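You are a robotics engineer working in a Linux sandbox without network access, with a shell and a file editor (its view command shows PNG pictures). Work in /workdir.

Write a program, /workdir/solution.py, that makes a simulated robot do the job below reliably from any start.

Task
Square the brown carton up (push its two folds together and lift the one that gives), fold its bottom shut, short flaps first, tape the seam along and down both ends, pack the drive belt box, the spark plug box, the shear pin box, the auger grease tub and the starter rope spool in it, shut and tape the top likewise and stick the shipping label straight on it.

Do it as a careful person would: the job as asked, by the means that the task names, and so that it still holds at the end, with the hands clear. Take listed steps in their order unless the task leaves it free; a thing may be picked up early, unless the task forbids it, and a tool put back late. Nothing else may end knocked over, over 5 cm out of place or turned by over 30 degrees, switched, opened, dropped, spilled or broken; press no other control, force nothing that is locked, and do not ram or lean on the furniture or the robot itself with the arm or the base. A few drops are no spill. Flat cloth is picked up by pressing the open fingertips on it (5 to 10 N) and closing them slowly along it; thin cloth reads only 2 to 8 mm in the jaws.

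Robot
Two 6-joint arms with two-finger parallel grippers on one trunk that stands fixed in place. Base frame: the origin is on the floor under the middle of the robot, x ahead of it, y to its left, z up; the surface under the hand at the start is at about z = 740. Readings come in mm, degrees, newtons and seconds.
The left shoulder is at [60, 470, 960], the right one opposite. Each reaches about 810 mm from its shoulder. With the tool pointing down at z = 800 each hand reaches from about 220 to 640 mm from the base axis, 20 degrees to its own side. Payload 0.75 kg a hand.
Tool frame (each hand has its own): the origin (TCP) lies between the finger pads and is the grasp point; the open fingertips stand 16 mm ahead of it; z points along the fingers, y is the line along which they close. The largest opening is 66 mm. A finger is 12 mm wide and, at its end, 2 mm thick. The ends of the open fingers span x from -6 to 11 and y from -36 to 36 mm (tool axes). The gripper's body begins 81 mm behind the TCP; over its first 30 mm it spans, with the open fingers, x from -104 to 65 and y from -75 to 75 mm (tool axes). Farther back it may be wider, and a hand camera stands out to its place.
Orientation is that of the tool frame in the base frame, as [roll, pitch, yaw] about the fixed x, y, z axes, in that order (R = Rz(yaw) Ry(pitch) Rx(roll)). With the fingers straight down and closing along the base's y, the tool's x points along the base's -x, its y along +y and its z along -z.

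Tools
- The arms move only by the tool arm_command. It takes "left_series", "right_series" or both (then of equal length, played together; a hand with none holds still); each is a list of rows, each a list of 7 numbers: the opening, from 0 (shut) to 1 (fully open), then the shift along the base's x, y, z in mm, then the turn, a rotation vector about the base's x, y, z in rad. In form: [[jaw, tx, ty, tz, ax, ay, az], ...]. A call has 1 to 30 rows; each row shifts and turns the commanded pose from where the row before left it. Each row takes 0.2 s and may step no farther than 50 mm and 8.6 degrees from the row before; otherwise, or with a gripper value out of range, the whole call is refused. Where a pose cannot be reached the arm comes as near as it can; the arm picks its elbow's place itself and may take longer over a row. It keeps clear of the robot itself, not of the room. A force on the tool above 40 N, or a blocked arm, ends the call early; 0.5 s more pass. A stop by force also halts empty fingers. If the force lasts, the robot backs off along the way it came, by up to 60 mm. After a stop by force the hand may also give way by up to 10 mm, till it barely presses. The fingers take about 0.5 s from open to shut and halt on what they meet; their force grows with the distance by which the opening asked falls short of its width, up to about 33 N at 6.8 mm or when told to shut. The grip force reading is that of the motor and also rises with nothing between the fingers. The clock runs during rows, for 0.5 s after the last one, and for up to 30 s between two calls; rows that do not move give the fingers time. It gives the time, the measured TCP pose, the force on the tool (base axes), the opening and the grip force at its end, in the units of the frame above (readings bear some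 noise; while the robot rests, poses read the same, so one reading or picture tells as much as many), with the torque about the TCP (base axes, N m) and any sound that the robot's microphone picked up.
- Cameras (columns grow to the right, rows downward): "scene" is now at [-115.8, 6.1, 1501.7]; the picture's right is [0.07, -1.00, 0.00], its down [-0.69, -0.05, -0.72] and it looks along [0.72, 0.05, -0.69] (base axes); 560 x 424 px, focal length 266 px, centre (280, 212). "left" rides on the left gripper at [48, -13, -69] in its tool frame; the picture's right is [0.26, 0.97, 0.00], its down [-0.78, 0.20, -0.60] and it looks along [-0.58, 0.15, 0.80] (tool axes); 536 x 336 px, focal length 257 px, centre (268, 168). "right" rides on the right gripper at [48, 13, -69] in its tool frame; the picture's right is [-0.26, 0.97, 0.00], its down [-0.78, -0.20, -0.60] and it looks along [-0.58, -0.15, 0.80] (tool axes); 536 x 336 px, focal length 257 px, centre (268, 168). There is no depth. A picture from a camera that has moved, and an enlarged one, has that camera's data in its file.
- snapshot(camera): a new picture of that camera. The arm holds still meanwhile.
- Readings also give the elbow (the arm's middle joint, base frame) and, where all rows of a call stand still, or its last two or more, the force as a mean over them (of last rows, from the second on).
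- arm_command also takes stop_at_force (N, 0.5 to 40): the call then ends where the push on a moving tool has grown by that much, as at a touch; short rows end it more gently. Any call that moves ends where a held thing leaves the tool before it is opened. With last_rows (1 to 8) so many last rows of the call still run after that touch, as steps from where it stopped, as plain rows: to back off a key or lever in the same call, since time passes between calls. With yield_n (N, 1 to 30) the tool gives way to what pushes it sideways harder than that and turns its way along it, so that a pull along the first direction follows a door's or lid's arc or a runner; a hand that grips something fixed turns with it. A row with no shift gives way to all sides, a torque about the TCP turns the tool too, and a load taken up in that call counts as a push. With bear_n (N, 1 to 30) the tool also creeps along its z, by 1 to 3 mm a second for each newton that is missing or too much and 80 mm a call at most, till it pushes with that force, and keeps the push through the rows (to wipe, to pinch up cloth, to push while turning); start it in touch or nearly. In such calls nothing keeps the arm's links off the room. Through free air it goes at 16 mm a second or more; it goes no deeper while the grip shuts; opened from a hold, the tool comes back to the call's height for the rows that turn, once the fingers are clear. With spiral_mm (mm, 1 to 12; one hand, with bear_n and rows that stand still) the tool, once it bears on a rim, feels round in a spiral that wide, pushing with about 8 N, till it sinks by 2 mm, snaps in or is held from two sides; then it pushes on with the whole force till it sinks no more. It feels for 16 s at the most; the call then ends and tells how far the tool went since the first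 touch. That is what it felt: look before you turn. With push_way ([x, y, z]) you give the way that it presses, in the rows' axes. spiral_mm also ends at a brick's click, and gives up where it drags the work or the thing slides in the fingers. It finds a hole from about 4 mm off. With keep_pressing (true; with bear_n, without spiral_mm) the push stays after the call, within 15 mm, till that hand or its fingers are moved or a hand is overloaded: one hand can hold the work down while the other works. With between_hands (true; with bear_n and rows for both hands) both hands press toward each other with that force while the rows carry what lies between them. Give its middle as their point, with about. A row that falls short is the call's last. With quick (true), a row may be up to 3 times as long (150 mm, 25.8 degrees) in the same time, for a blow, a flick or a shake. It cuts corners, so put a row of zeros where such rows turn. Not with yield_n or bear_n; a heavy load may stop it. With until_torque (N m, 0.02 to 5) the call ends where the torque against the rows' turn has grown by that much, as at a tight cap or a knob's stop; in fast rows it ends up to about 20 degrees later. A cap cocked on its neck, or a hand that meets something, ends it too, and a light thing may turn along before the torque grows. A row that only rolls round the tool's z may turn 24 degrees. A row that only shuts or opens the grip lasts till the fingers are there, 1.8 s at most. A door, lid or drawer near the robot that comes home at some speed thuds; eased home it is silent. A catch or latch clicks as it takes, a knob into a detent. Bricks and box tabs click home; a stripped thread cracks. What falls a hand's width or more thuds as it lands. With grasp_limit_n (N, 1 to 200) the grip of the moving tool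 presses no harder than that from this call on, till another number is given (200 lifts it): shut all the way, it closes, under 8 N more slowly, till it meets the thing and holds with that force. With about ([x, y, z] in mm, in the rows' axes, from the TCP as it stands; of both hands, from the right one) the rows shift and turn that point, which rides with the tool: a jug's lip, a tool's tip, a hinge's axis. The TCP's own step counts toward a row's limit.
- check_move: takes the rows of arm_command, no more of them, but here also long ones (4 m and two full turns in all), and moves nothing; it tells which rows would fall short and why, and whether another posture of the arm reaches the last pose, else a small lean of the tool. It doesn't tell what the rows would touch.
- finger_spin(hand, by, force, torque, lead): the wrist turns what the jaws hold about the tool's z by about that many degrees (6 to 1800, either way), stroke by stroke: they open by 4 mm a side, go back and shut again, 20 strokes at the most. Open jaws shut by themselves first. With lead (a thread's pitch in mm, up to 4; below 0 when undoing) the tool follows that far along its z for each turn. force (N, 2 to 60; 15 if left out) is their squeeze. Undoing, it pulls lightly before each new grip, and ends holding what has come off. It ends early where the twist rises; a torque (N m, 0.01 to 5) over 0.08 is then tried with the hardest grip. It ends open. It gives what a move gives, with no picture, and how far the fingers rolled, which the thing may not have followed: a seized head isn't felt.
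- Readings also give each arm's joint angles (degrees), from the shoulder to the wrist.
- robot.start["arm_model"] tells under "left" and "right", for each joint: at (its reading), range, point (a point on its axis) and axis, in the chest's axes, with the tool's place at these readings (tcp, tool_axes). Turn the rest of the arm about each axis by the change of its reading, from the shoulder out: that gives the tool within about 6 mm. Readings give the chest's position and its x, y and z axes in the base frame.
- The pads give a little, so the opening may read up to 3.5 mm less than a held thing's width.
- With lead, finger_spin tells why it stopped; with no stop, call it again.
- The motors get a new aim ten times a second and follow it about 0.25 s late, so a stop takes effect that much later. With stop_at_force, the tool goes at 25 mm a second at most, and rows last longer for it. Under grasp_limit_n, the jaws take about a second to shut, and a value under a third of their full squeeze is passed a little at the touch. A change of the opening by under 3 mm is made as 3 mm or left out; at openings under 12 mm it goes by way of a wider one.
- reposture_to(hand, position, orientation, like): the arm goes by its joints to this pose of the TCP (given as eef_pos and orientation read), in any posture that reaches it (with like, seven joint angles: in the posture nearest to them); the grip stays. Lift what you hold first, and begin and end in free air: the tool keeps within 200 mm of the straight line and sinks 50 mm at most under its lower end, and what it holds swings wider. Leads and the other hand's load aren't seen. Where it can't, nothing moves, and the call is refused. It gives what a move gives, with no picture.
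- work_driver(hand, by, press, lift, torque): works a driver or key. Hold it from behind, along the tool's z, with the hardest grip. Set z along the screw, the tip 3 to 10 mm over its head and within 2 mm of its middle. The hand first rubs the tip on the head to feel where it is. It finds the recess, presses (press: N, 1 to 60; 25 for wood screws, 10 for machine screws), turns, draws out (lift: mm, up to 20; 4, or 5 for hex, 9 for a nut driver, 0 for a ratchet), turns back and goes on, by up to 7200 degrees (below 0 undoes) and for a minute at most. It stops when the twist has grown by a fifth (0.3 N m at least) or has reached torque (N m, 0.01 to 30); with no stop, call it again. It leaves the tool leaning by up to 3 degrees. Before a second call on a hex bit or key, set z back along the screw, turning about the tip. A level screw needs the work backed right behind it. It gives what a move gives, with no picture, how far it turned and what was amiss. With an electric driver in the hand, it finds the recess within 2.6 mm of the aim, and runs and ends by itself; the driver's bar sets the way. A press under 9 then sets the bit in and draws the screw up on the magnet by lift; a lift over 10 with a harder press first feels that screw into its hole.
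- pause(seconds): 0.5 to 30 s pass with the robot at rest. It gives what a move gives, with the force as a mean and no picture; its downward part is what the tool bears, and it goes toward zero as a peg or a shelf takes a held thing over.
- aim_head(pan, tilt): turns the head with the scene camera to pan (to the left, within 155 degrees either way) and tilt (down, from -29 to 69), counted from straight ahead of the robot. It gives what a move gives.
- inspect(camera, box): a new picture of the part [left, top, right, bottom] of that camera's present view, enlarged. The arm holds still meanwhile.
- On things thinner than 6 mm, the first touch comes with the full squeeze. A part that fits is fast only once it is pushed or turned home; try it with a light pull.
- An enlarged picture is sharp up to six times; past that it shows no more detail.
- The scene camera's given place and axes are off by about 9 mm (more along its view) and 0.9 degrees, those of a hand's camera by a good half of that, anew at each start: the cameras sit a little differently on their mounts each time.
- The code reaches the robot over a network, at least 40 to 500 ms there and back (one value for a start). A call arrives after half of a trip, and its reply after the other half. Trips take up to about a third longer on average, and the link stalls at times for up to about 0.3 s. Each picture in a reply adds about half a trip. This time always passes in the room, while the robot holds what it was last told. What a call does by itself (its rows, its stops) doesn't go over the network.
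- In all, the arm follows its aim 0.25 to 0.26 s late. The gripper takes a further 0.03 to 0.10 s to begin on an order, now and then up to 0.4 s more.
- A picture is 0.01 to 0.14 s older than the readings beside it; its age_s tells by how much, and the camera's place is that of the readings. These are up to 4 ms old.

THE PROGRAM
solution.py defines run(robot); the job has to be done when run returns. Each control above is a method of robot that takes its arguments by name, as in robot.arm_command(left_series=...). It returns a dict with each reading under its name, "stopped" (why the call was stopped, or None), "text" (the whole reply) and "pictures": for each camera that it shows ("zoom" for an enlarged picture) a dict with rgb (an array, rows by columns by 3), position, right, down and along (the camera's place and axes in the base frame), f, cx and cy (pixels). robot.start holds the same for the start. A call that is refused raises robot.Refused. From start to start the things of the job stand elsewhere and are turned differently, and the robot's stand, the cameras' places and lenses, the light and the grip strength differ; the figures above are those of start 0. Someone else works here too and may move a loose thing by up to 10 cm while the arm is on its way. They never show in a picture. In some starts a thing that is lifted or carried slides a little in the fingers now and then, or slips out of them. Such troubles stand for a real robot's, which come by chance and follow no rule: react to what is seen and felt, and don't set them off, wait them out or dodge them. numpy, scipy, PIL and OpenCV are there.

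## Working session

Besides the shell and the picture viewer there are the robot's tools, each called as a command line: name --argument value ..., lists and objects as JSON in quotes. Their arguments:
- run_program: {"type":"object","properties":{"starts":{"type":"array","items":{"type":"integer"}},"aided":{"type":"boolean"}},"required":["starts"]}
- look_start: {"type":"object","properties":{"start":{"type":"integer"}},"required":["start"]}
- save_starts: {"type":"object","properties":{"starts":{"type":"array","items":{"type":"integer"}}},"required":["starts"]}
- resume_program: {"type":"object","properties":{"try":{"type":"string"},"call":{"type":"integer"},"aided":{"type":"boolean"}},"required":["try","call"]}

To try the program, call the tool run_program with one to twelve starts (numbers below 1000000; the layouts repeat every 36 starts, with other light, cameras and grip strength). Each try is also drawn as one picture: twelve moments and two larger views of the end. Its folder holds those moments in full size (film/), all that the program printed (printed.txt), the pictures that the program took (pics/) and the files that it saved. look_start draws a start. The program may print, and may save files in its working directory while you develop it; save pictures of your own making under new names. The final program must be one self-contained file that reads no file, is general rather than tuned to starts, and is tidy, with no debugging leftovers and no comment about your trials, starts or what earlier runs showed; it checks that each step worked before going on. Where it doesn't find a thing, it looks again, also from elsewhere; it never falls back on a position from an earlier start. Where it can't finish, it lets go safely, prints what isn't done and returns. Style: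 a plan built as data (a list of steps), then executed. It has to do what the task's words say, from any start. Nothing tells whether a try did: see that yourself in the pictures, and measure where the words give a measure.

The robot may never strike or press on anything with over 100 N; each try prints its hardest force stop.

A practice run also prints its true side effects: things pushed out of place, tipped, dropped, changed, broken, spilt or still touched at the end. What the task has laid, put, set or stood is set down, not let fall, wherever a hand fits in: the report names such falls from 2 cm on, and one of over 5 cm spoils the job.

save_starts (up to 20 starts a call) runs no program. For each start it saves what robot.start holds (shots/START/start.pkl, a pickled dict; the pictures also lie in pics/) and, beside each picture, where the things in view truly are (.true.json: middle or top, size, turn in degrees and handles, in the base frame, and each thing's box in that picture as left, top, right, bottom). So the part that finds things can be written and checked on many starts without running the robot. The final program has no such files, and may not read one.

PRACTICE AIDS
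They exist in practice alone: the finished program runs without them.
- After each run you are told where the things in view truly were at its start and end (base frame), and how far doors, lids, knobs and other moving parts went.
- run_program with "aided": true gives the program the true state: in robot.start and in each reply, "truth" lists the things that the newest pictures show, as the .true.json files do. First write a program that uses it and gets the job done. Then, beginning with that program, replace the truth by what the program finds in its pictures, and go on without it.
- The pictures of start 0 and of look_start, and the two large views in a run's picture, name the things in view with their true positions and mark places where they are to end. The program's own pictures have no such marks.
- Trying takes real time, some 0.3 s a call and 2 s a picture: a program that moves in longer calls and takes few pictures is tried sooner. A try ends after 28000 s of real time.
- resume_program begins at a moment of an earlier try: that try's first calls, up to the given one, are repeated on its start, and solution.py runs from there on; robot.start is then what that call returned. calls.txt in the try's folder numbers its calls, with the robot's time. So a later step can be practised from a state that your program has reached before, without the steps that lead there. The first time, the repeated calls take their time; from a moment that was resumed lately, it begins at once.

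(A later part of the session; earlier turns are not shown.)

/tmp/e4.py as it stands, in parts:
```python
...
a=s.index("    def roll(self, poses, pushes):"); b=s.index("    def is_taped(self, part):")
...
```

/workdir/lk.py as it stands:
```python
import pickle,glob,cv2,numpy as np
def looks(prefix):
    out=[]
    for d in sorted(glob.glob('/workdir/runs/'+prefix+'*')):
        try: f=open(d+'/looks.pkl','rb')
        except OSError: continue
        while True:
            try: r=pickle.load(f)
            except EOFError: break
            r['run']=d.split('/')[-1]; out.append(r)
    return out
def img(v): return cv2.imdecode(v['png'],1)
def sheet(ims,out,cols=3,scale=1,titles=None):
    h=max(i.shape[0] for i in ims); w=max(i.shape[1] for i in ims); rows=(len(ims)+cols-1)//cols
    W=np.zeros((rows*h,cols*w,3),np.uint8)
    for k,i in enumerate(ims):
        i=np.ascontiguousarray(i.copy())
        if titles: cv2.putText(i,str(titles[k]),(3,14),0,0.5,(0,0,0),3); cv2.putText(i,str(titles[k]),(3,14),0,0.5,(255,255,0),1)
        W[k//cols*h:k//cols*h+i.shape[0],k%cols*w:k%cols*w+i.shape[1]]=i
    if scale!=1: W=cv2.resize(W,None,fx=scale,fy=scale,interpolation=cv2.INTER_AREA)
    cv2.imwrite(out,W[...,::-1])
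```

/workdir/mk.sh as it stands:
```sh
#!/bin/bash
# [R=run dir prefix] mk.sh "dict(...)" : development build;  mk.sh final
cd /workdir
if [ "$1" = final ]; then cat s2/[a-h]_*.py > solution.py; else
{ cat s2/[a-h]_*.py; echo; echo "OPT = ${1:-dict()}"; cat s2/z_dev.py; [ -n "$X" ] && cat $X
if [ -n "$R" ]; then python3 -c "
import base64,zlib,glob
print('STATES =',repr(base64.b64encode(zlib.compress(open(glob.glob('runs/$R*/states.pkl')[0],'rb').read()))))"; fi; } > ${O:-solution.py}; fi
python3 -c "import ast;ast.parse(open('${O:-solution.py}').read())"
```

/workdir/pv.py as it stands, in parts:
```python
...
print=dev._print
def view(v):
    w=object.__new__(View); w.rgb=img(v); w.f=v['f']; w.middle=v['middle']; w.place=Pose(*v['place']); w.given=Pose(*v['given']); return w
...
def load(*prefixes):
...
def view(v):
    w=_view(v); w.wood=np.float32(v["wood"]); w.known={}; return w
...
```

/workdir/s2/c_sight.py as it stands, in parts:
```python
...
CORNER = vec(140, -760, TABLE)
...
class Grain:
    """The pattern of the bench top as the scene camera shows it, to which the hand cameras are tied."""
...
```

```bash
cd /workdir; cut -c1-220 runs/088_start83/log.txt | head -90; cat > /tmp/v.py <<'EOF'
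from pv import *
L=[r for r in load('088_start83') if r['kind'] in ('find_everything','find_things')]
ims=[];tit=[]
for r in L:
    for v in r['views']: ims.append(cv2.resize(img(v),(560,424))); tit.append(f"{v['cam']} #{v['n']}")
print(len(ims))
sheet(ims[:20],'/tmp/a.png',4,0.8,tit)
EOF
PYTHONPATH=. python3 /tmp/v.py
```

```text
== 0 calibrate the arms and cameras #0 t0 real 0
  #1 |l 357 445 1020 e 0 1 -4 F 5 -2 2 w66 |r 357 -445 1022 e 0 -1 -2 F 4 1 2 w66 || none 
  #12 |l 437 89 966 e 0 -1 2 F -3 8 -2 w66 |r 319 -222 1075 e 1 3 2 F -3 -3 -2 w66 || 459 -13 747 m94 t2 up-0.00 fl [ 0.  0. nan  0.] far [ 0.  0. nan  0.] 
  #15 |l 477 50 1051 e 2 1 2 F -1 1 -3 w66 |r 418 -296 995 e -1 -3 -2 F 4 2 2 w66 
  #18 |l 407 238 945 e -1 -1 -2 F 3 -5 -1 w66 |r 486 -43 990 e 0 1 1 F -6 -8 -3 w66 || 459 -13 746 m94 t2 up-0.00 fl [ 0.  0. -0.  0.] far [ 0. nan nan  0.] 
  #21 |l 460 211 1001 e -2 1 0 F -6 3 -2 w66 |r 285 -13 1000 e -1 -2 -1 F 3 5 1 w66 || 459 -13 747 m94 t2 up-0.00 fl [ 0.  0. nan  0.] far [ 0.  0. nan  0.] 
  #24 |l 492 208 991 e 0 -1 -1 F -6 4 -2 w66 |r 367 49 946 e 1 3 -2 F -9 -9 -2 w66 
  #27 |l 429 281 936 e 0 2 0 F 6 -1 -1 w66 |r 321 -33 1028 e -1 0 2 F 3 7 2 w66 
  #30 |l 426 259 965 e 0 -1 -2 F 5 -4 1 w66 |r 456 -73 974 e 0 -1 0 F 3 5 0 w66 
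  #33 |l 454 37 1053 e 3 1 3 F -6 6 -4 w66 |r 367 -192 1000 e 1 1 1 F -1 0 -3 w66 
  #36 |l 355 442 1024 e -1 -3 0 F 4 -1 3 w66 |r 355 -443 1024 e -1 1 0 F 4 2 2 w66 || none 
   calibrate #37 21.5s  [array([-1.2,  0.2, -0.5,  3.9,  0.2,  2.4]), array([ 0.1,  0.3, -0.5, -1.1,  1.2,  2. ])] [ 9.9  1.7  0.3 -0.6  0.7  0.4] wood [array([524.,   9.,  29.], dtype=float32), array([516.,  14.,  27.],
== 1 look over the bench #37 t66 real 114
   find_carton #40 2.4s  q 0.56 459 -15 746 m94 t2 up0.00 fl [0. 0. 0. 0.] | expected none
   find #43 0.5s  q -0.60 0.00 0.91 tape gun 597 -450 769 6 err -2 -8 0 -2 
  #47 |l 329 483 999 e -1 3 -1 F -4 0 -2 w66 
  #49 |l 355 441 1023 e -1 -3 -1 F 6 -1 2 w66 
  #50 |l 331 252 1001 e 1 2 1 F -4 3 -3 w66 || 459 -13 746 m94 t2 up0.00 fl [ 0.  0. -0.  0.] far [ 0.  0. nan nan] 
  #52 |l 355 444 1024 e -1 0 0 F 4 0 3 w66 || none 
  #53 |l 331 29 1000 e 1 -1 0 F -5 6 -2 w66 || 459 -13 746 m94 t2 up0.00 fl [ 0.  0. -0.  0.] far [ 0. nan nan nan] 
  #55 |l 356 444 1023 e -1 0 -1 F 5 -1 2 w66 || none 
  #56 |r 333 -201 998 e 3 -1 -2 F -5 -4 -2 w66 || 459 -13 746 m95 t2 up-0.00 fl [ 0.  0. -0.  0.] far [nan nan nan  0.] 
  #58 |r 356 -444 1025 e 0 0 1 F 4 1 2 w66 || none 
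   !! clock: 122.4 None
  #59 |r 331 -450 1001 e 1 0 1 F -4 0 -3 w66 
   find #59 1.5s STUCK q 0.09 0.35 0.35 0.09 0.35 0.35 -1.00 0.22 0.28 0.46 label None 
   find_everything #59 4.7s STUCK leaflet 768 61 740 0 true [858.0, 64.0, 873.0]
PRINT Trouble as I look over the bench: a move ended early: out of reach.
  #60 |r 346 -449 1087 e 3 0 -2 F -5 -1 -4 w66 
  #61 |r 355 -443 1025 e -2 1 0 F 5 1 3 w66 
   find_carton #62 0.4s  q 0.55 459 -15 746 m94 t2 up0.00 fl [0. 0. 0. 0.] | expected 459 -15 746 m94 t2 up0.00 fl [0. 0. 0. 0.]
   find #65 0.3s  q -0.60 0.00 0.91 tape gun 597 -449 769 6 err -2 -8 0 -2 
  #69 |l 332 482 1002 e 2 2 2 F -5 -1 -2 w66 
  #71 |l 356 441 1023 e -1 -3 -2 F 4 -1 2 w66 
  #72 |l 330 251 1001 e 0 1 1 F -5 4 -3 w66 || 459 -13 747 m94 t2 up-0.00 fl [ 0.  0. nan  0.] far [ 0. nan nan nan] 
  #74 |l 357 444 1023 e 0 0 -1 F 5 -1 2 w66 || none 
  #75 |l 329 29 1002 e -1 -1 2 F -2 4 0 w66 || 459 -13 747 m94 t2 up-0.00 fl [ 0.  0. nan  0.] far [ 0. nan nan  0.] 
  #77 |l 358 445 1022 e 2 1 -2 F 5 -2 2 w66 || none 
  #78 |r 332 -200 1001 e 2 0 1 F -5 -4 -2 w66 || 459 -13 747 m94 t2 up-0.00 fl [ 0.  0. nan  0.] far [ 0. nan nan  0.] 
  #80 |r 355 -445 1025 e -1 -1 0 F 4 1 2 w66 || none 
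  #81 |r 332 -449 1000 e 2 1 0 F -5 0 -3 w66 
  #83 |r 355 -444 1024 e -1 0 0 F 4 0 3 w66 
   find #83 1.9s  q 0.09 0.35 0.36 0.09 0.35 0.35 0.34 0.25 0.41 0.37 0.71 label 249 -121 815 101 err -454 145 0 -74 
   find #83 0.1s  q 0.95 0.95 -1.00 drive belt box 654 184 753 144 err 0 -2 0 0 
   find #83 0.1s  q 0.85 -1.00 -1.00 spark plug box 361 352 752 110 err 1 -2 0 1 
   find #83 0.1s  q 0.72 0.72 -1.00 shear pin box 668 316 754 37 err 1 -5 0 -8 
   find #83 0.1s  q 0.64 0.46 -1.00 auger grease tub 437 283 758 0 err -1 -3 0 0 
   find #83 0.4s  q 0.85 0.35 0.85 starter rope spool 215 -369 755 0 err -308 -726 0 0 
PRINT carton 459 -15 746 m94 t2 up0.0 | 459 -13 746 m94 t2 up-0.
PRINT [' -2 -8 0 -2', ' -454 145 0 -74', ' 0 -2 0 0', ' 1 -2 0 1', ' 1 -5 0 -8', ' -1 -3 0 0', ' -308 -726 0 0']
   find #84 0.3s  q 0.94 tape gun 597 -448 769 6 err -2 -6 0 -1 
  #85 |r 398 -434 833 e 0 1 0 F 2 0 2 w50 || 459 -12 747 m95 t2 up-0.00 fl [nan nan -0.  0.] far [nan nan nan  0.] 
   check_place #86 0.1s  Gun tape gun 597 -448 769 6 err -2 -6 0 -1 
  #87 |r 398 -435 752 e 0 0 -1 F 2 0 1 w50 
  #88 |r 398 -436 751 e 0 0 -1 F 0 1 6 w22 
PRINT limit 12 -199 32 -2 droop -0 ff 28 w 21.8 -> -199 32 -2 droop -0 ff 12 w 22.1
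  #90 |r 490 -404 919 e 1 1 1 F -7 -1 -5 w22 
PRINT limit 200 -206 31 -9 droop 51 ff 11 w 21.8 -> -206 31 -10 droop 51 ff 27 w 21.7
  #92 |r 488 -405 999 e -1 0 2 F 0 0 -7 w22 
  #93 |r 358 -444 1023 e 2 0 -1 F 5 1 -2 w22 || none 
   find_gun_in_hand #94 0.2s  [-204.4   33.5   -8.7] droop 50 roller err -2 0 1
PRINT seen -204 34 -9 droop 50 true -204 35 -6 droop 51 ff 27 w 21.7
  #95 |r 474 -410 989 e -2 0 0 F -6 0 -6 w22 || 459 -12 747 m95 t2 up-0.00 fl [nan nan -0.  0.] far [nan nan nan  0.] 
  #96 |r 412 -431 820 e 2 1 2 F 0 0 1 w22 
  #97 |r 397 -438 752 e -1 -3 -1 F 0 -2 7 w22 
  #98 |r 397 -437 751 e 0 0 -1 F 2 1 2 w50 
  #99 |r 398 -432 863 e -1 3 0 F -2 0 -3 w50 
  #100 |r 358 -447 1025 e 1 -2 0 F 1 1 -4 w50 || none 
   find #101 0.3s  q 0.92 tape gun 596 -415 769 16 err -2 -9 0 -2 
PRINT tape gun 596 -415 769 16 err -2 -9 0 -2
end #101 t233 real 305Traceback (most recent call last):
  File "/tmp/v.py", line 1, in <module>
    from pv import *
  File "/workdir/pv.py", line 6, in <module>
    import dev
  File "/tmp/dev.py", line 8, in <module>
    import cv2
ModuleNotFoundError: No module named 'cv2'
```

View /tmp/a.png

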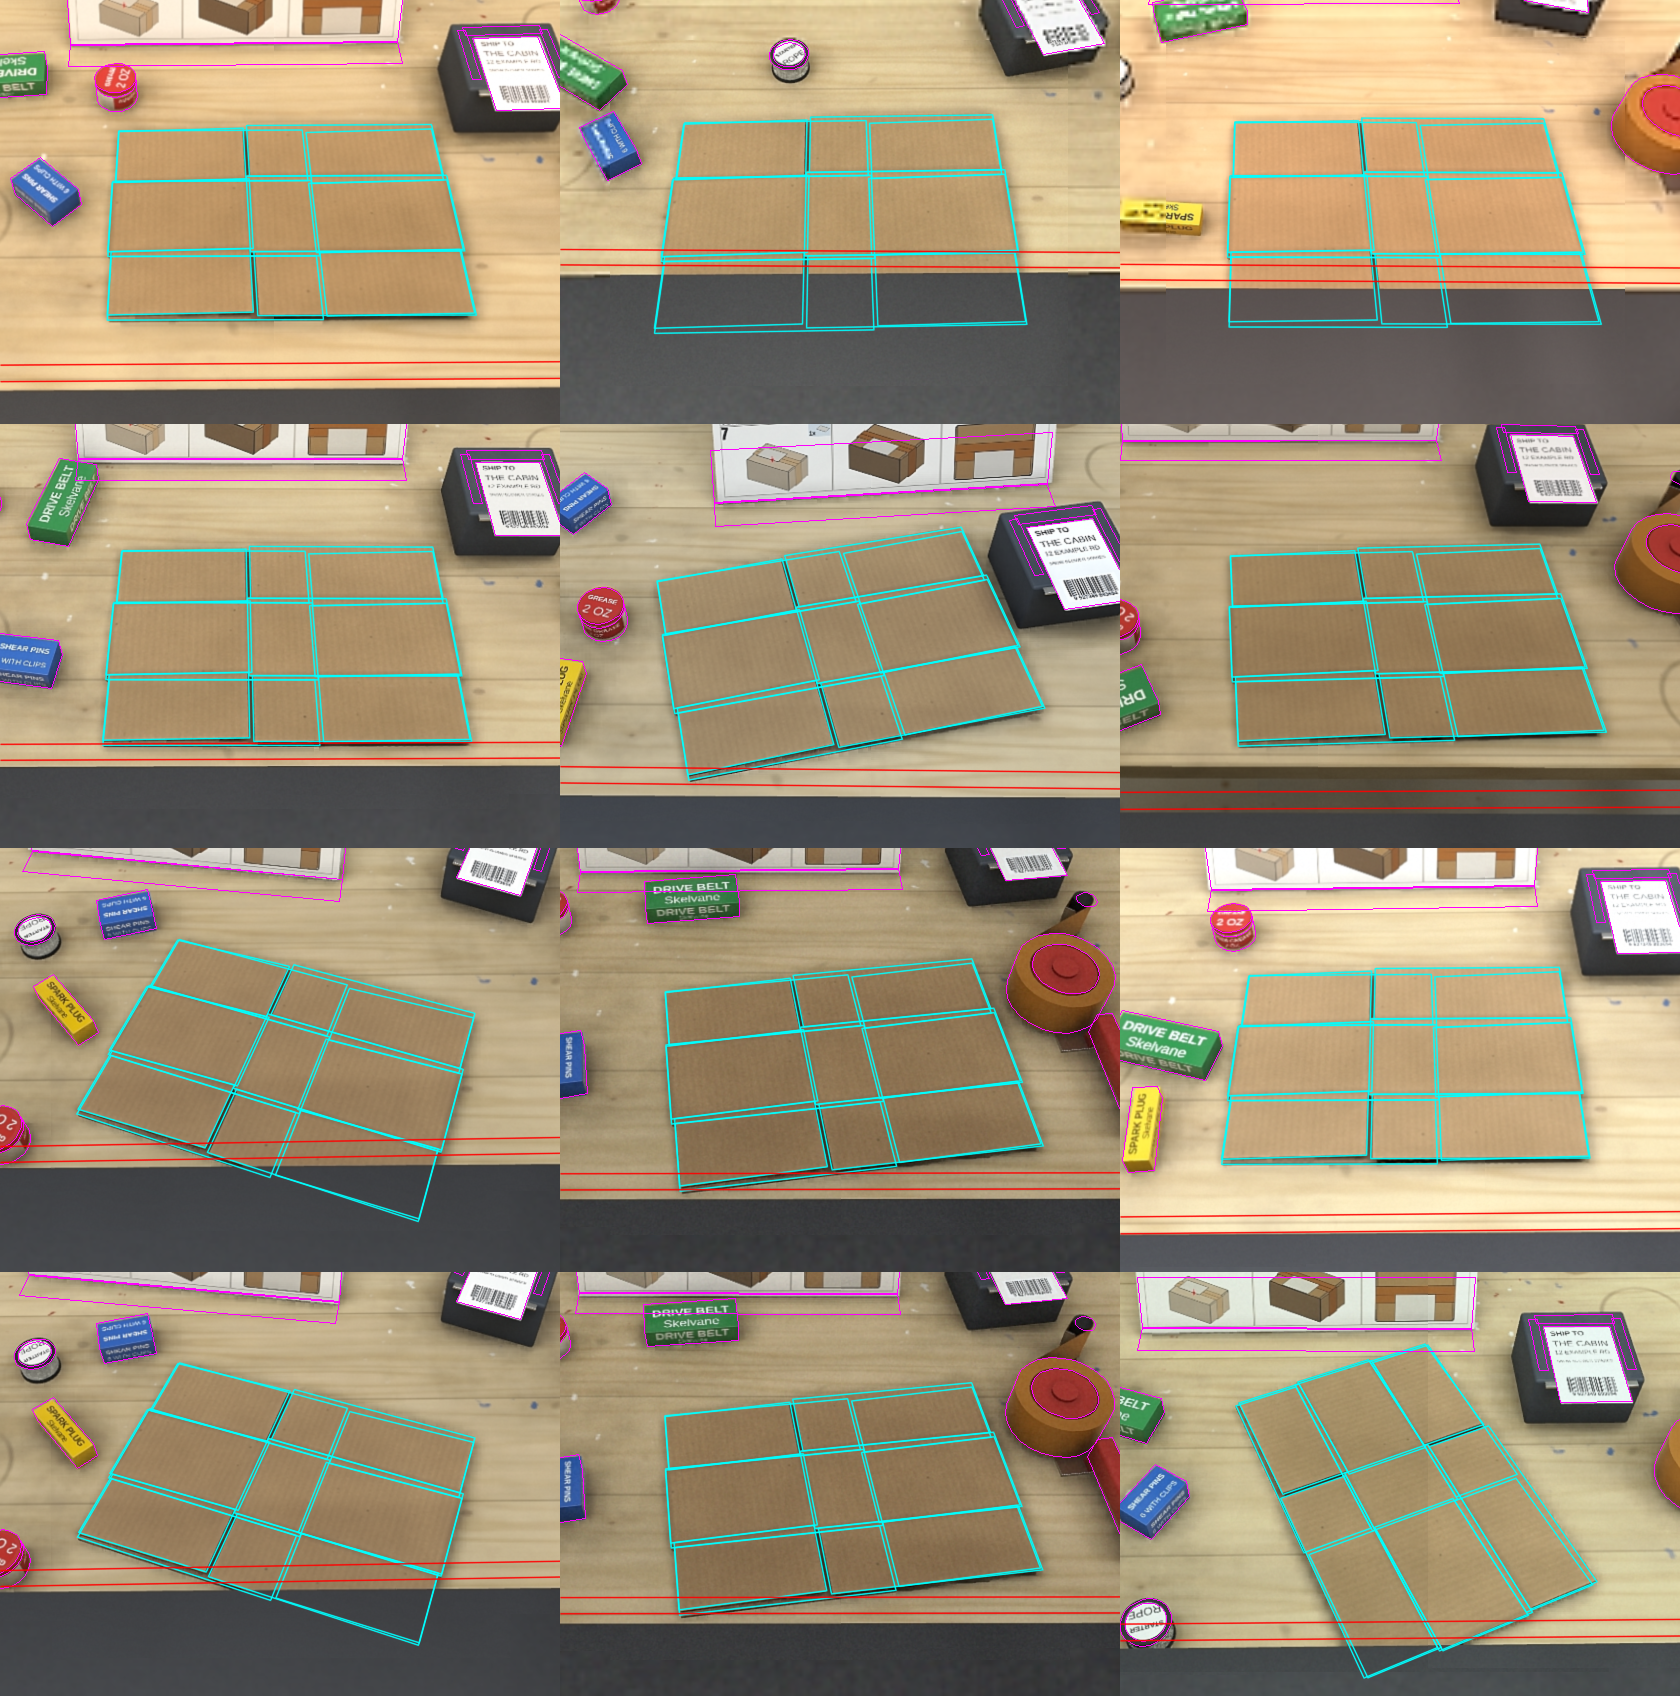

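```bash
cd /workdir; cat > vw.py <<'EOF'
from pv import *
L=[r for r in load(sys.argv[1]) if r['kind'] in sys.argv[2].split(',')]
ims=[];tit=[]
for r in L:
    for v in r['views']: ims.append(cv2.resize(img(v),(560,424))); tit.append(f"{v['cam']} #{v['n']}")
a=int(sys.argv[3]) if len(sys.argv)>3 else 0; b=int(sys.argv[4]) if len(sys.argv)>4 else 12
print(len(ims))
sheet(ims[a:b],'/tmp/a.png',3,1,tit[a:b])
EOF
python3 vw.py 088_start83 find_everything,find_things 0 9; python3 - <<'EOF'
import pickle
H=pickle.load(open('/workdir/runs/088_start83/hist.pkl','rb'))
for n,name,tag,r in H:
    if n in(58,59,81): print(n,name,{k:v for k,v in r.items() if k.startswith('right') or k in('stopped',)})
EOF
grep -n "^59\|^58" runs/088_start83/calls.txt | cut -c1-300; grep -i -n "out of reach" -r runs/088_start83 --include=*.txt | cut -c1-500
```

```text
24
58 arm_command {'stopped': None, 'right_eef_pos': [356.1, -440.8, 1040.2], 'right_orientation': [179.1, 5.9, -173.1], 'right_contact_force': [4.1, 1.2, 2.1], 'right_moment': [0.05, 0.12, -0.01], 'right_width': 65.9, 'right_finger_force': 0.0, 'right_joint angles': [4.9, -15.3, 0.0, 110.3, 1.1, 79.2, -2.2], 'right_elbow': [38.9, -472.0, 1264.9], "right joints allow a turn about the tool's z of": [170.0, -170.0]}
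59 arm_command {'stopped': None, 'right_eef_pos': [336.6, -446.4, 1014.4], 'right_orientation': [-179.1, 14.0, -1.8], 'right_contact_force': [-4.4, -0.4, -2.8], 'right_moment': [0.0, -0.15, -0.04], 'right_width': 65.9, 'right_finger_force': 0.1, 'right_joint angles': [3.3, -5.5, 0.0, 106.3, 2.1, 93.0, -175.0], 'right_elbow': [90.0, -467.8, 1263.9], 'right hand out of reach, approached as far as the arm can': 'row 24 (row 24: joint 6 at its end (1 is at the shoulder); short by 1.0 mm and 3.0 degrees)', "right joints allow a turn about the tool's z of": [350.0, 0.0]}
81 arm_command {'stopped': None, 'right_eef_pos': [337.4, -446.0, 1013.5], 'right_orientation': [-179.2, 14.0, -1.6], 'right_contact_force': [-5.0, 0.3, -2.7], 'right_moment': [0.04, -0.17, -0.02], 'right_width': 65.9, 'right_finger_force': 0.0, 'right_joint angles': [3.5, -5.2, 0.0, 106.2, 2.0, 92.9, -174.9], 'right_elbow': [92.0, -468.2, 1263.9], "right joints allow a turn about the tool's z of": [350.0, 0.0]}
58:58 116.9 s arm_command
59:59 122.4 s arm_command
runs/088_start83/log.txt:28:PRINT Trouble as I look over the bench: a move ended early: out of reach.
runs/088_start83/printed.txt:1:Trouble as I look over the bench: a move ended early: out of reach.
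```

View /tmp/a.png

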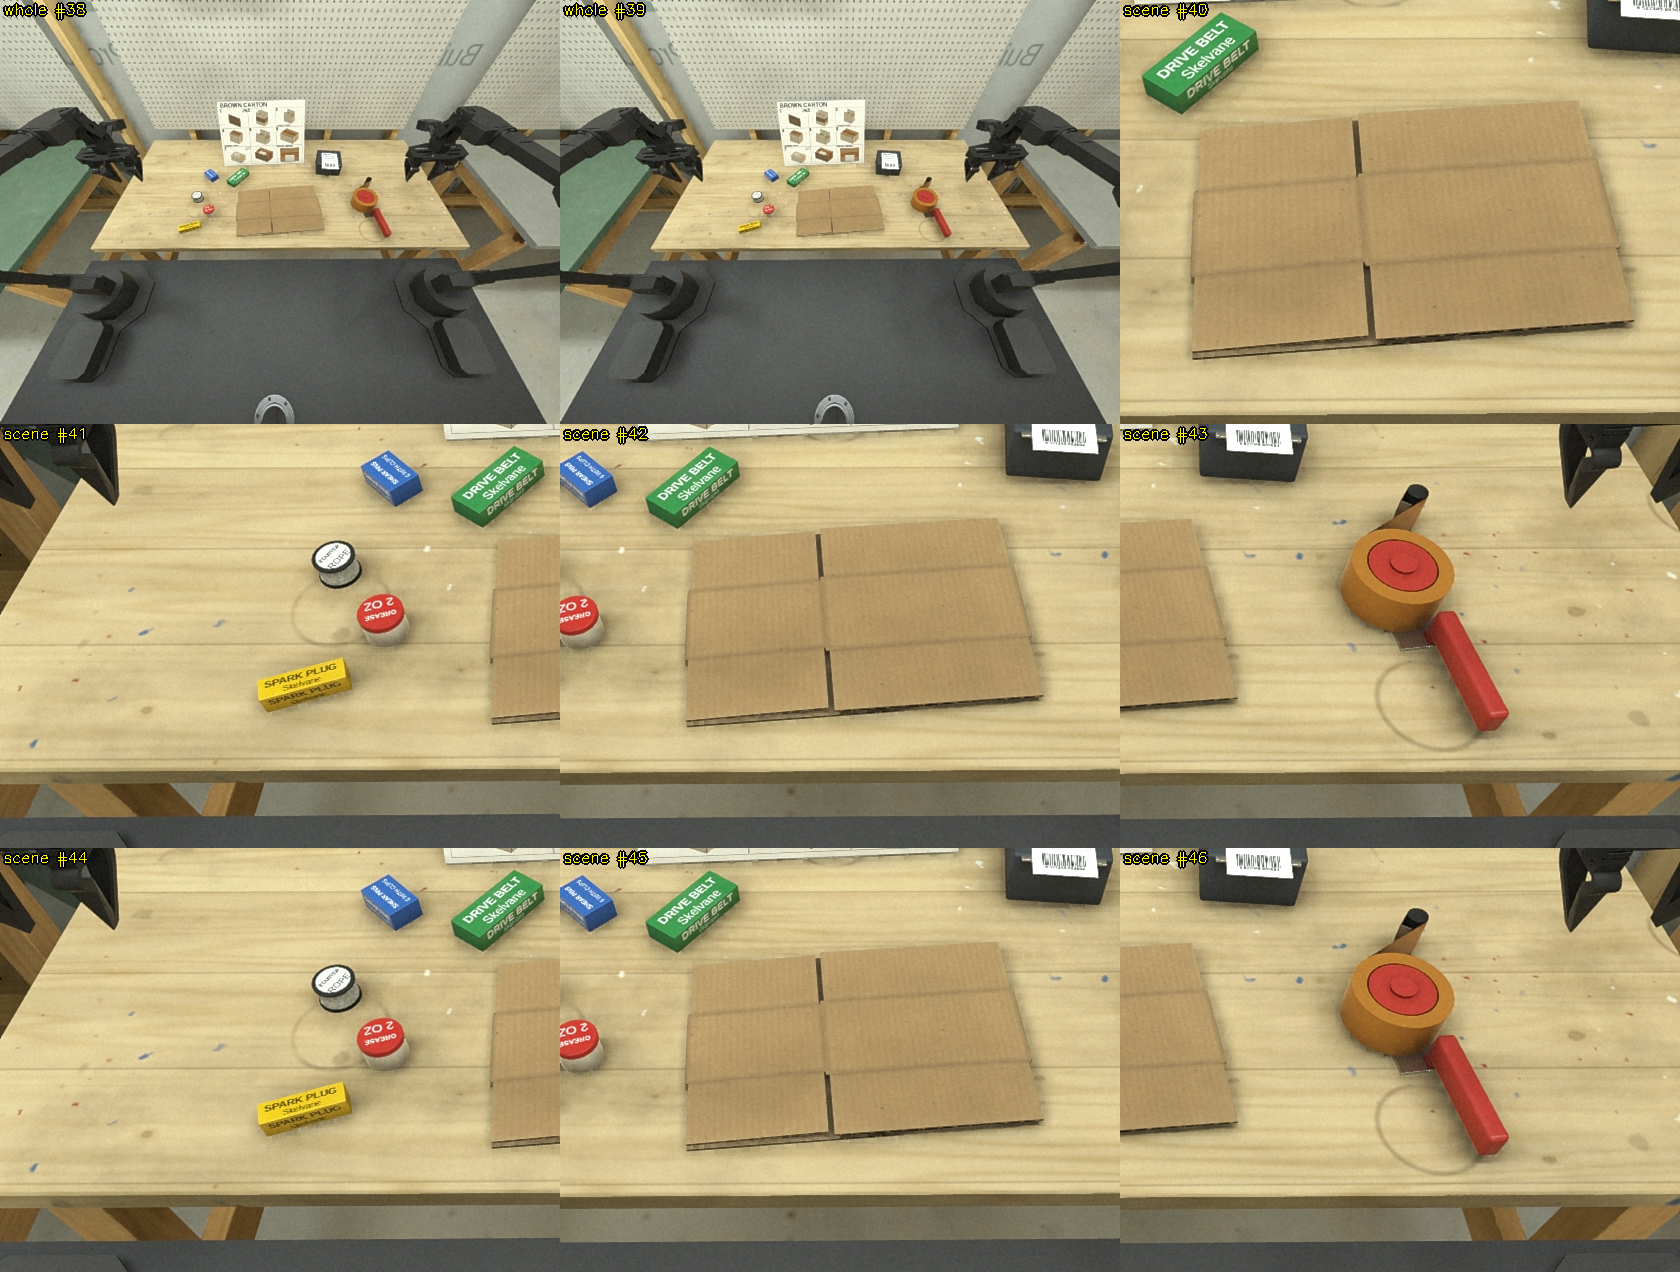

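```bash
cd /workdir; python3 vw.py 088_start83 find_everything,find_things 18 24; cp /tmp/a.png /tmp/b.png; cat > t8.py <<'EOF'
from pv import *
L=[r for r in load('088','087','085') if r['kind']=='calibrate']
ims=[];tit=[]
for r in L:
    V=[view(v) for v in r['views'] if v['cam']=='scene'][:8]
    g=Grain(V); edge=CORNER[0]+np.argmax(g.bare.mean(1)>0.3)
    ims.append(cv2.resize(np.dstack([g.bare*255]*3).astype(np.uint8)[::-1,::-1],(760,330))); tit.append(f"{r['run']} {edge}")
sheet(ims[:16],'/tmp/a.png',4,0.55,tit)
EOF
python3 t8.py
```

```text
24
```

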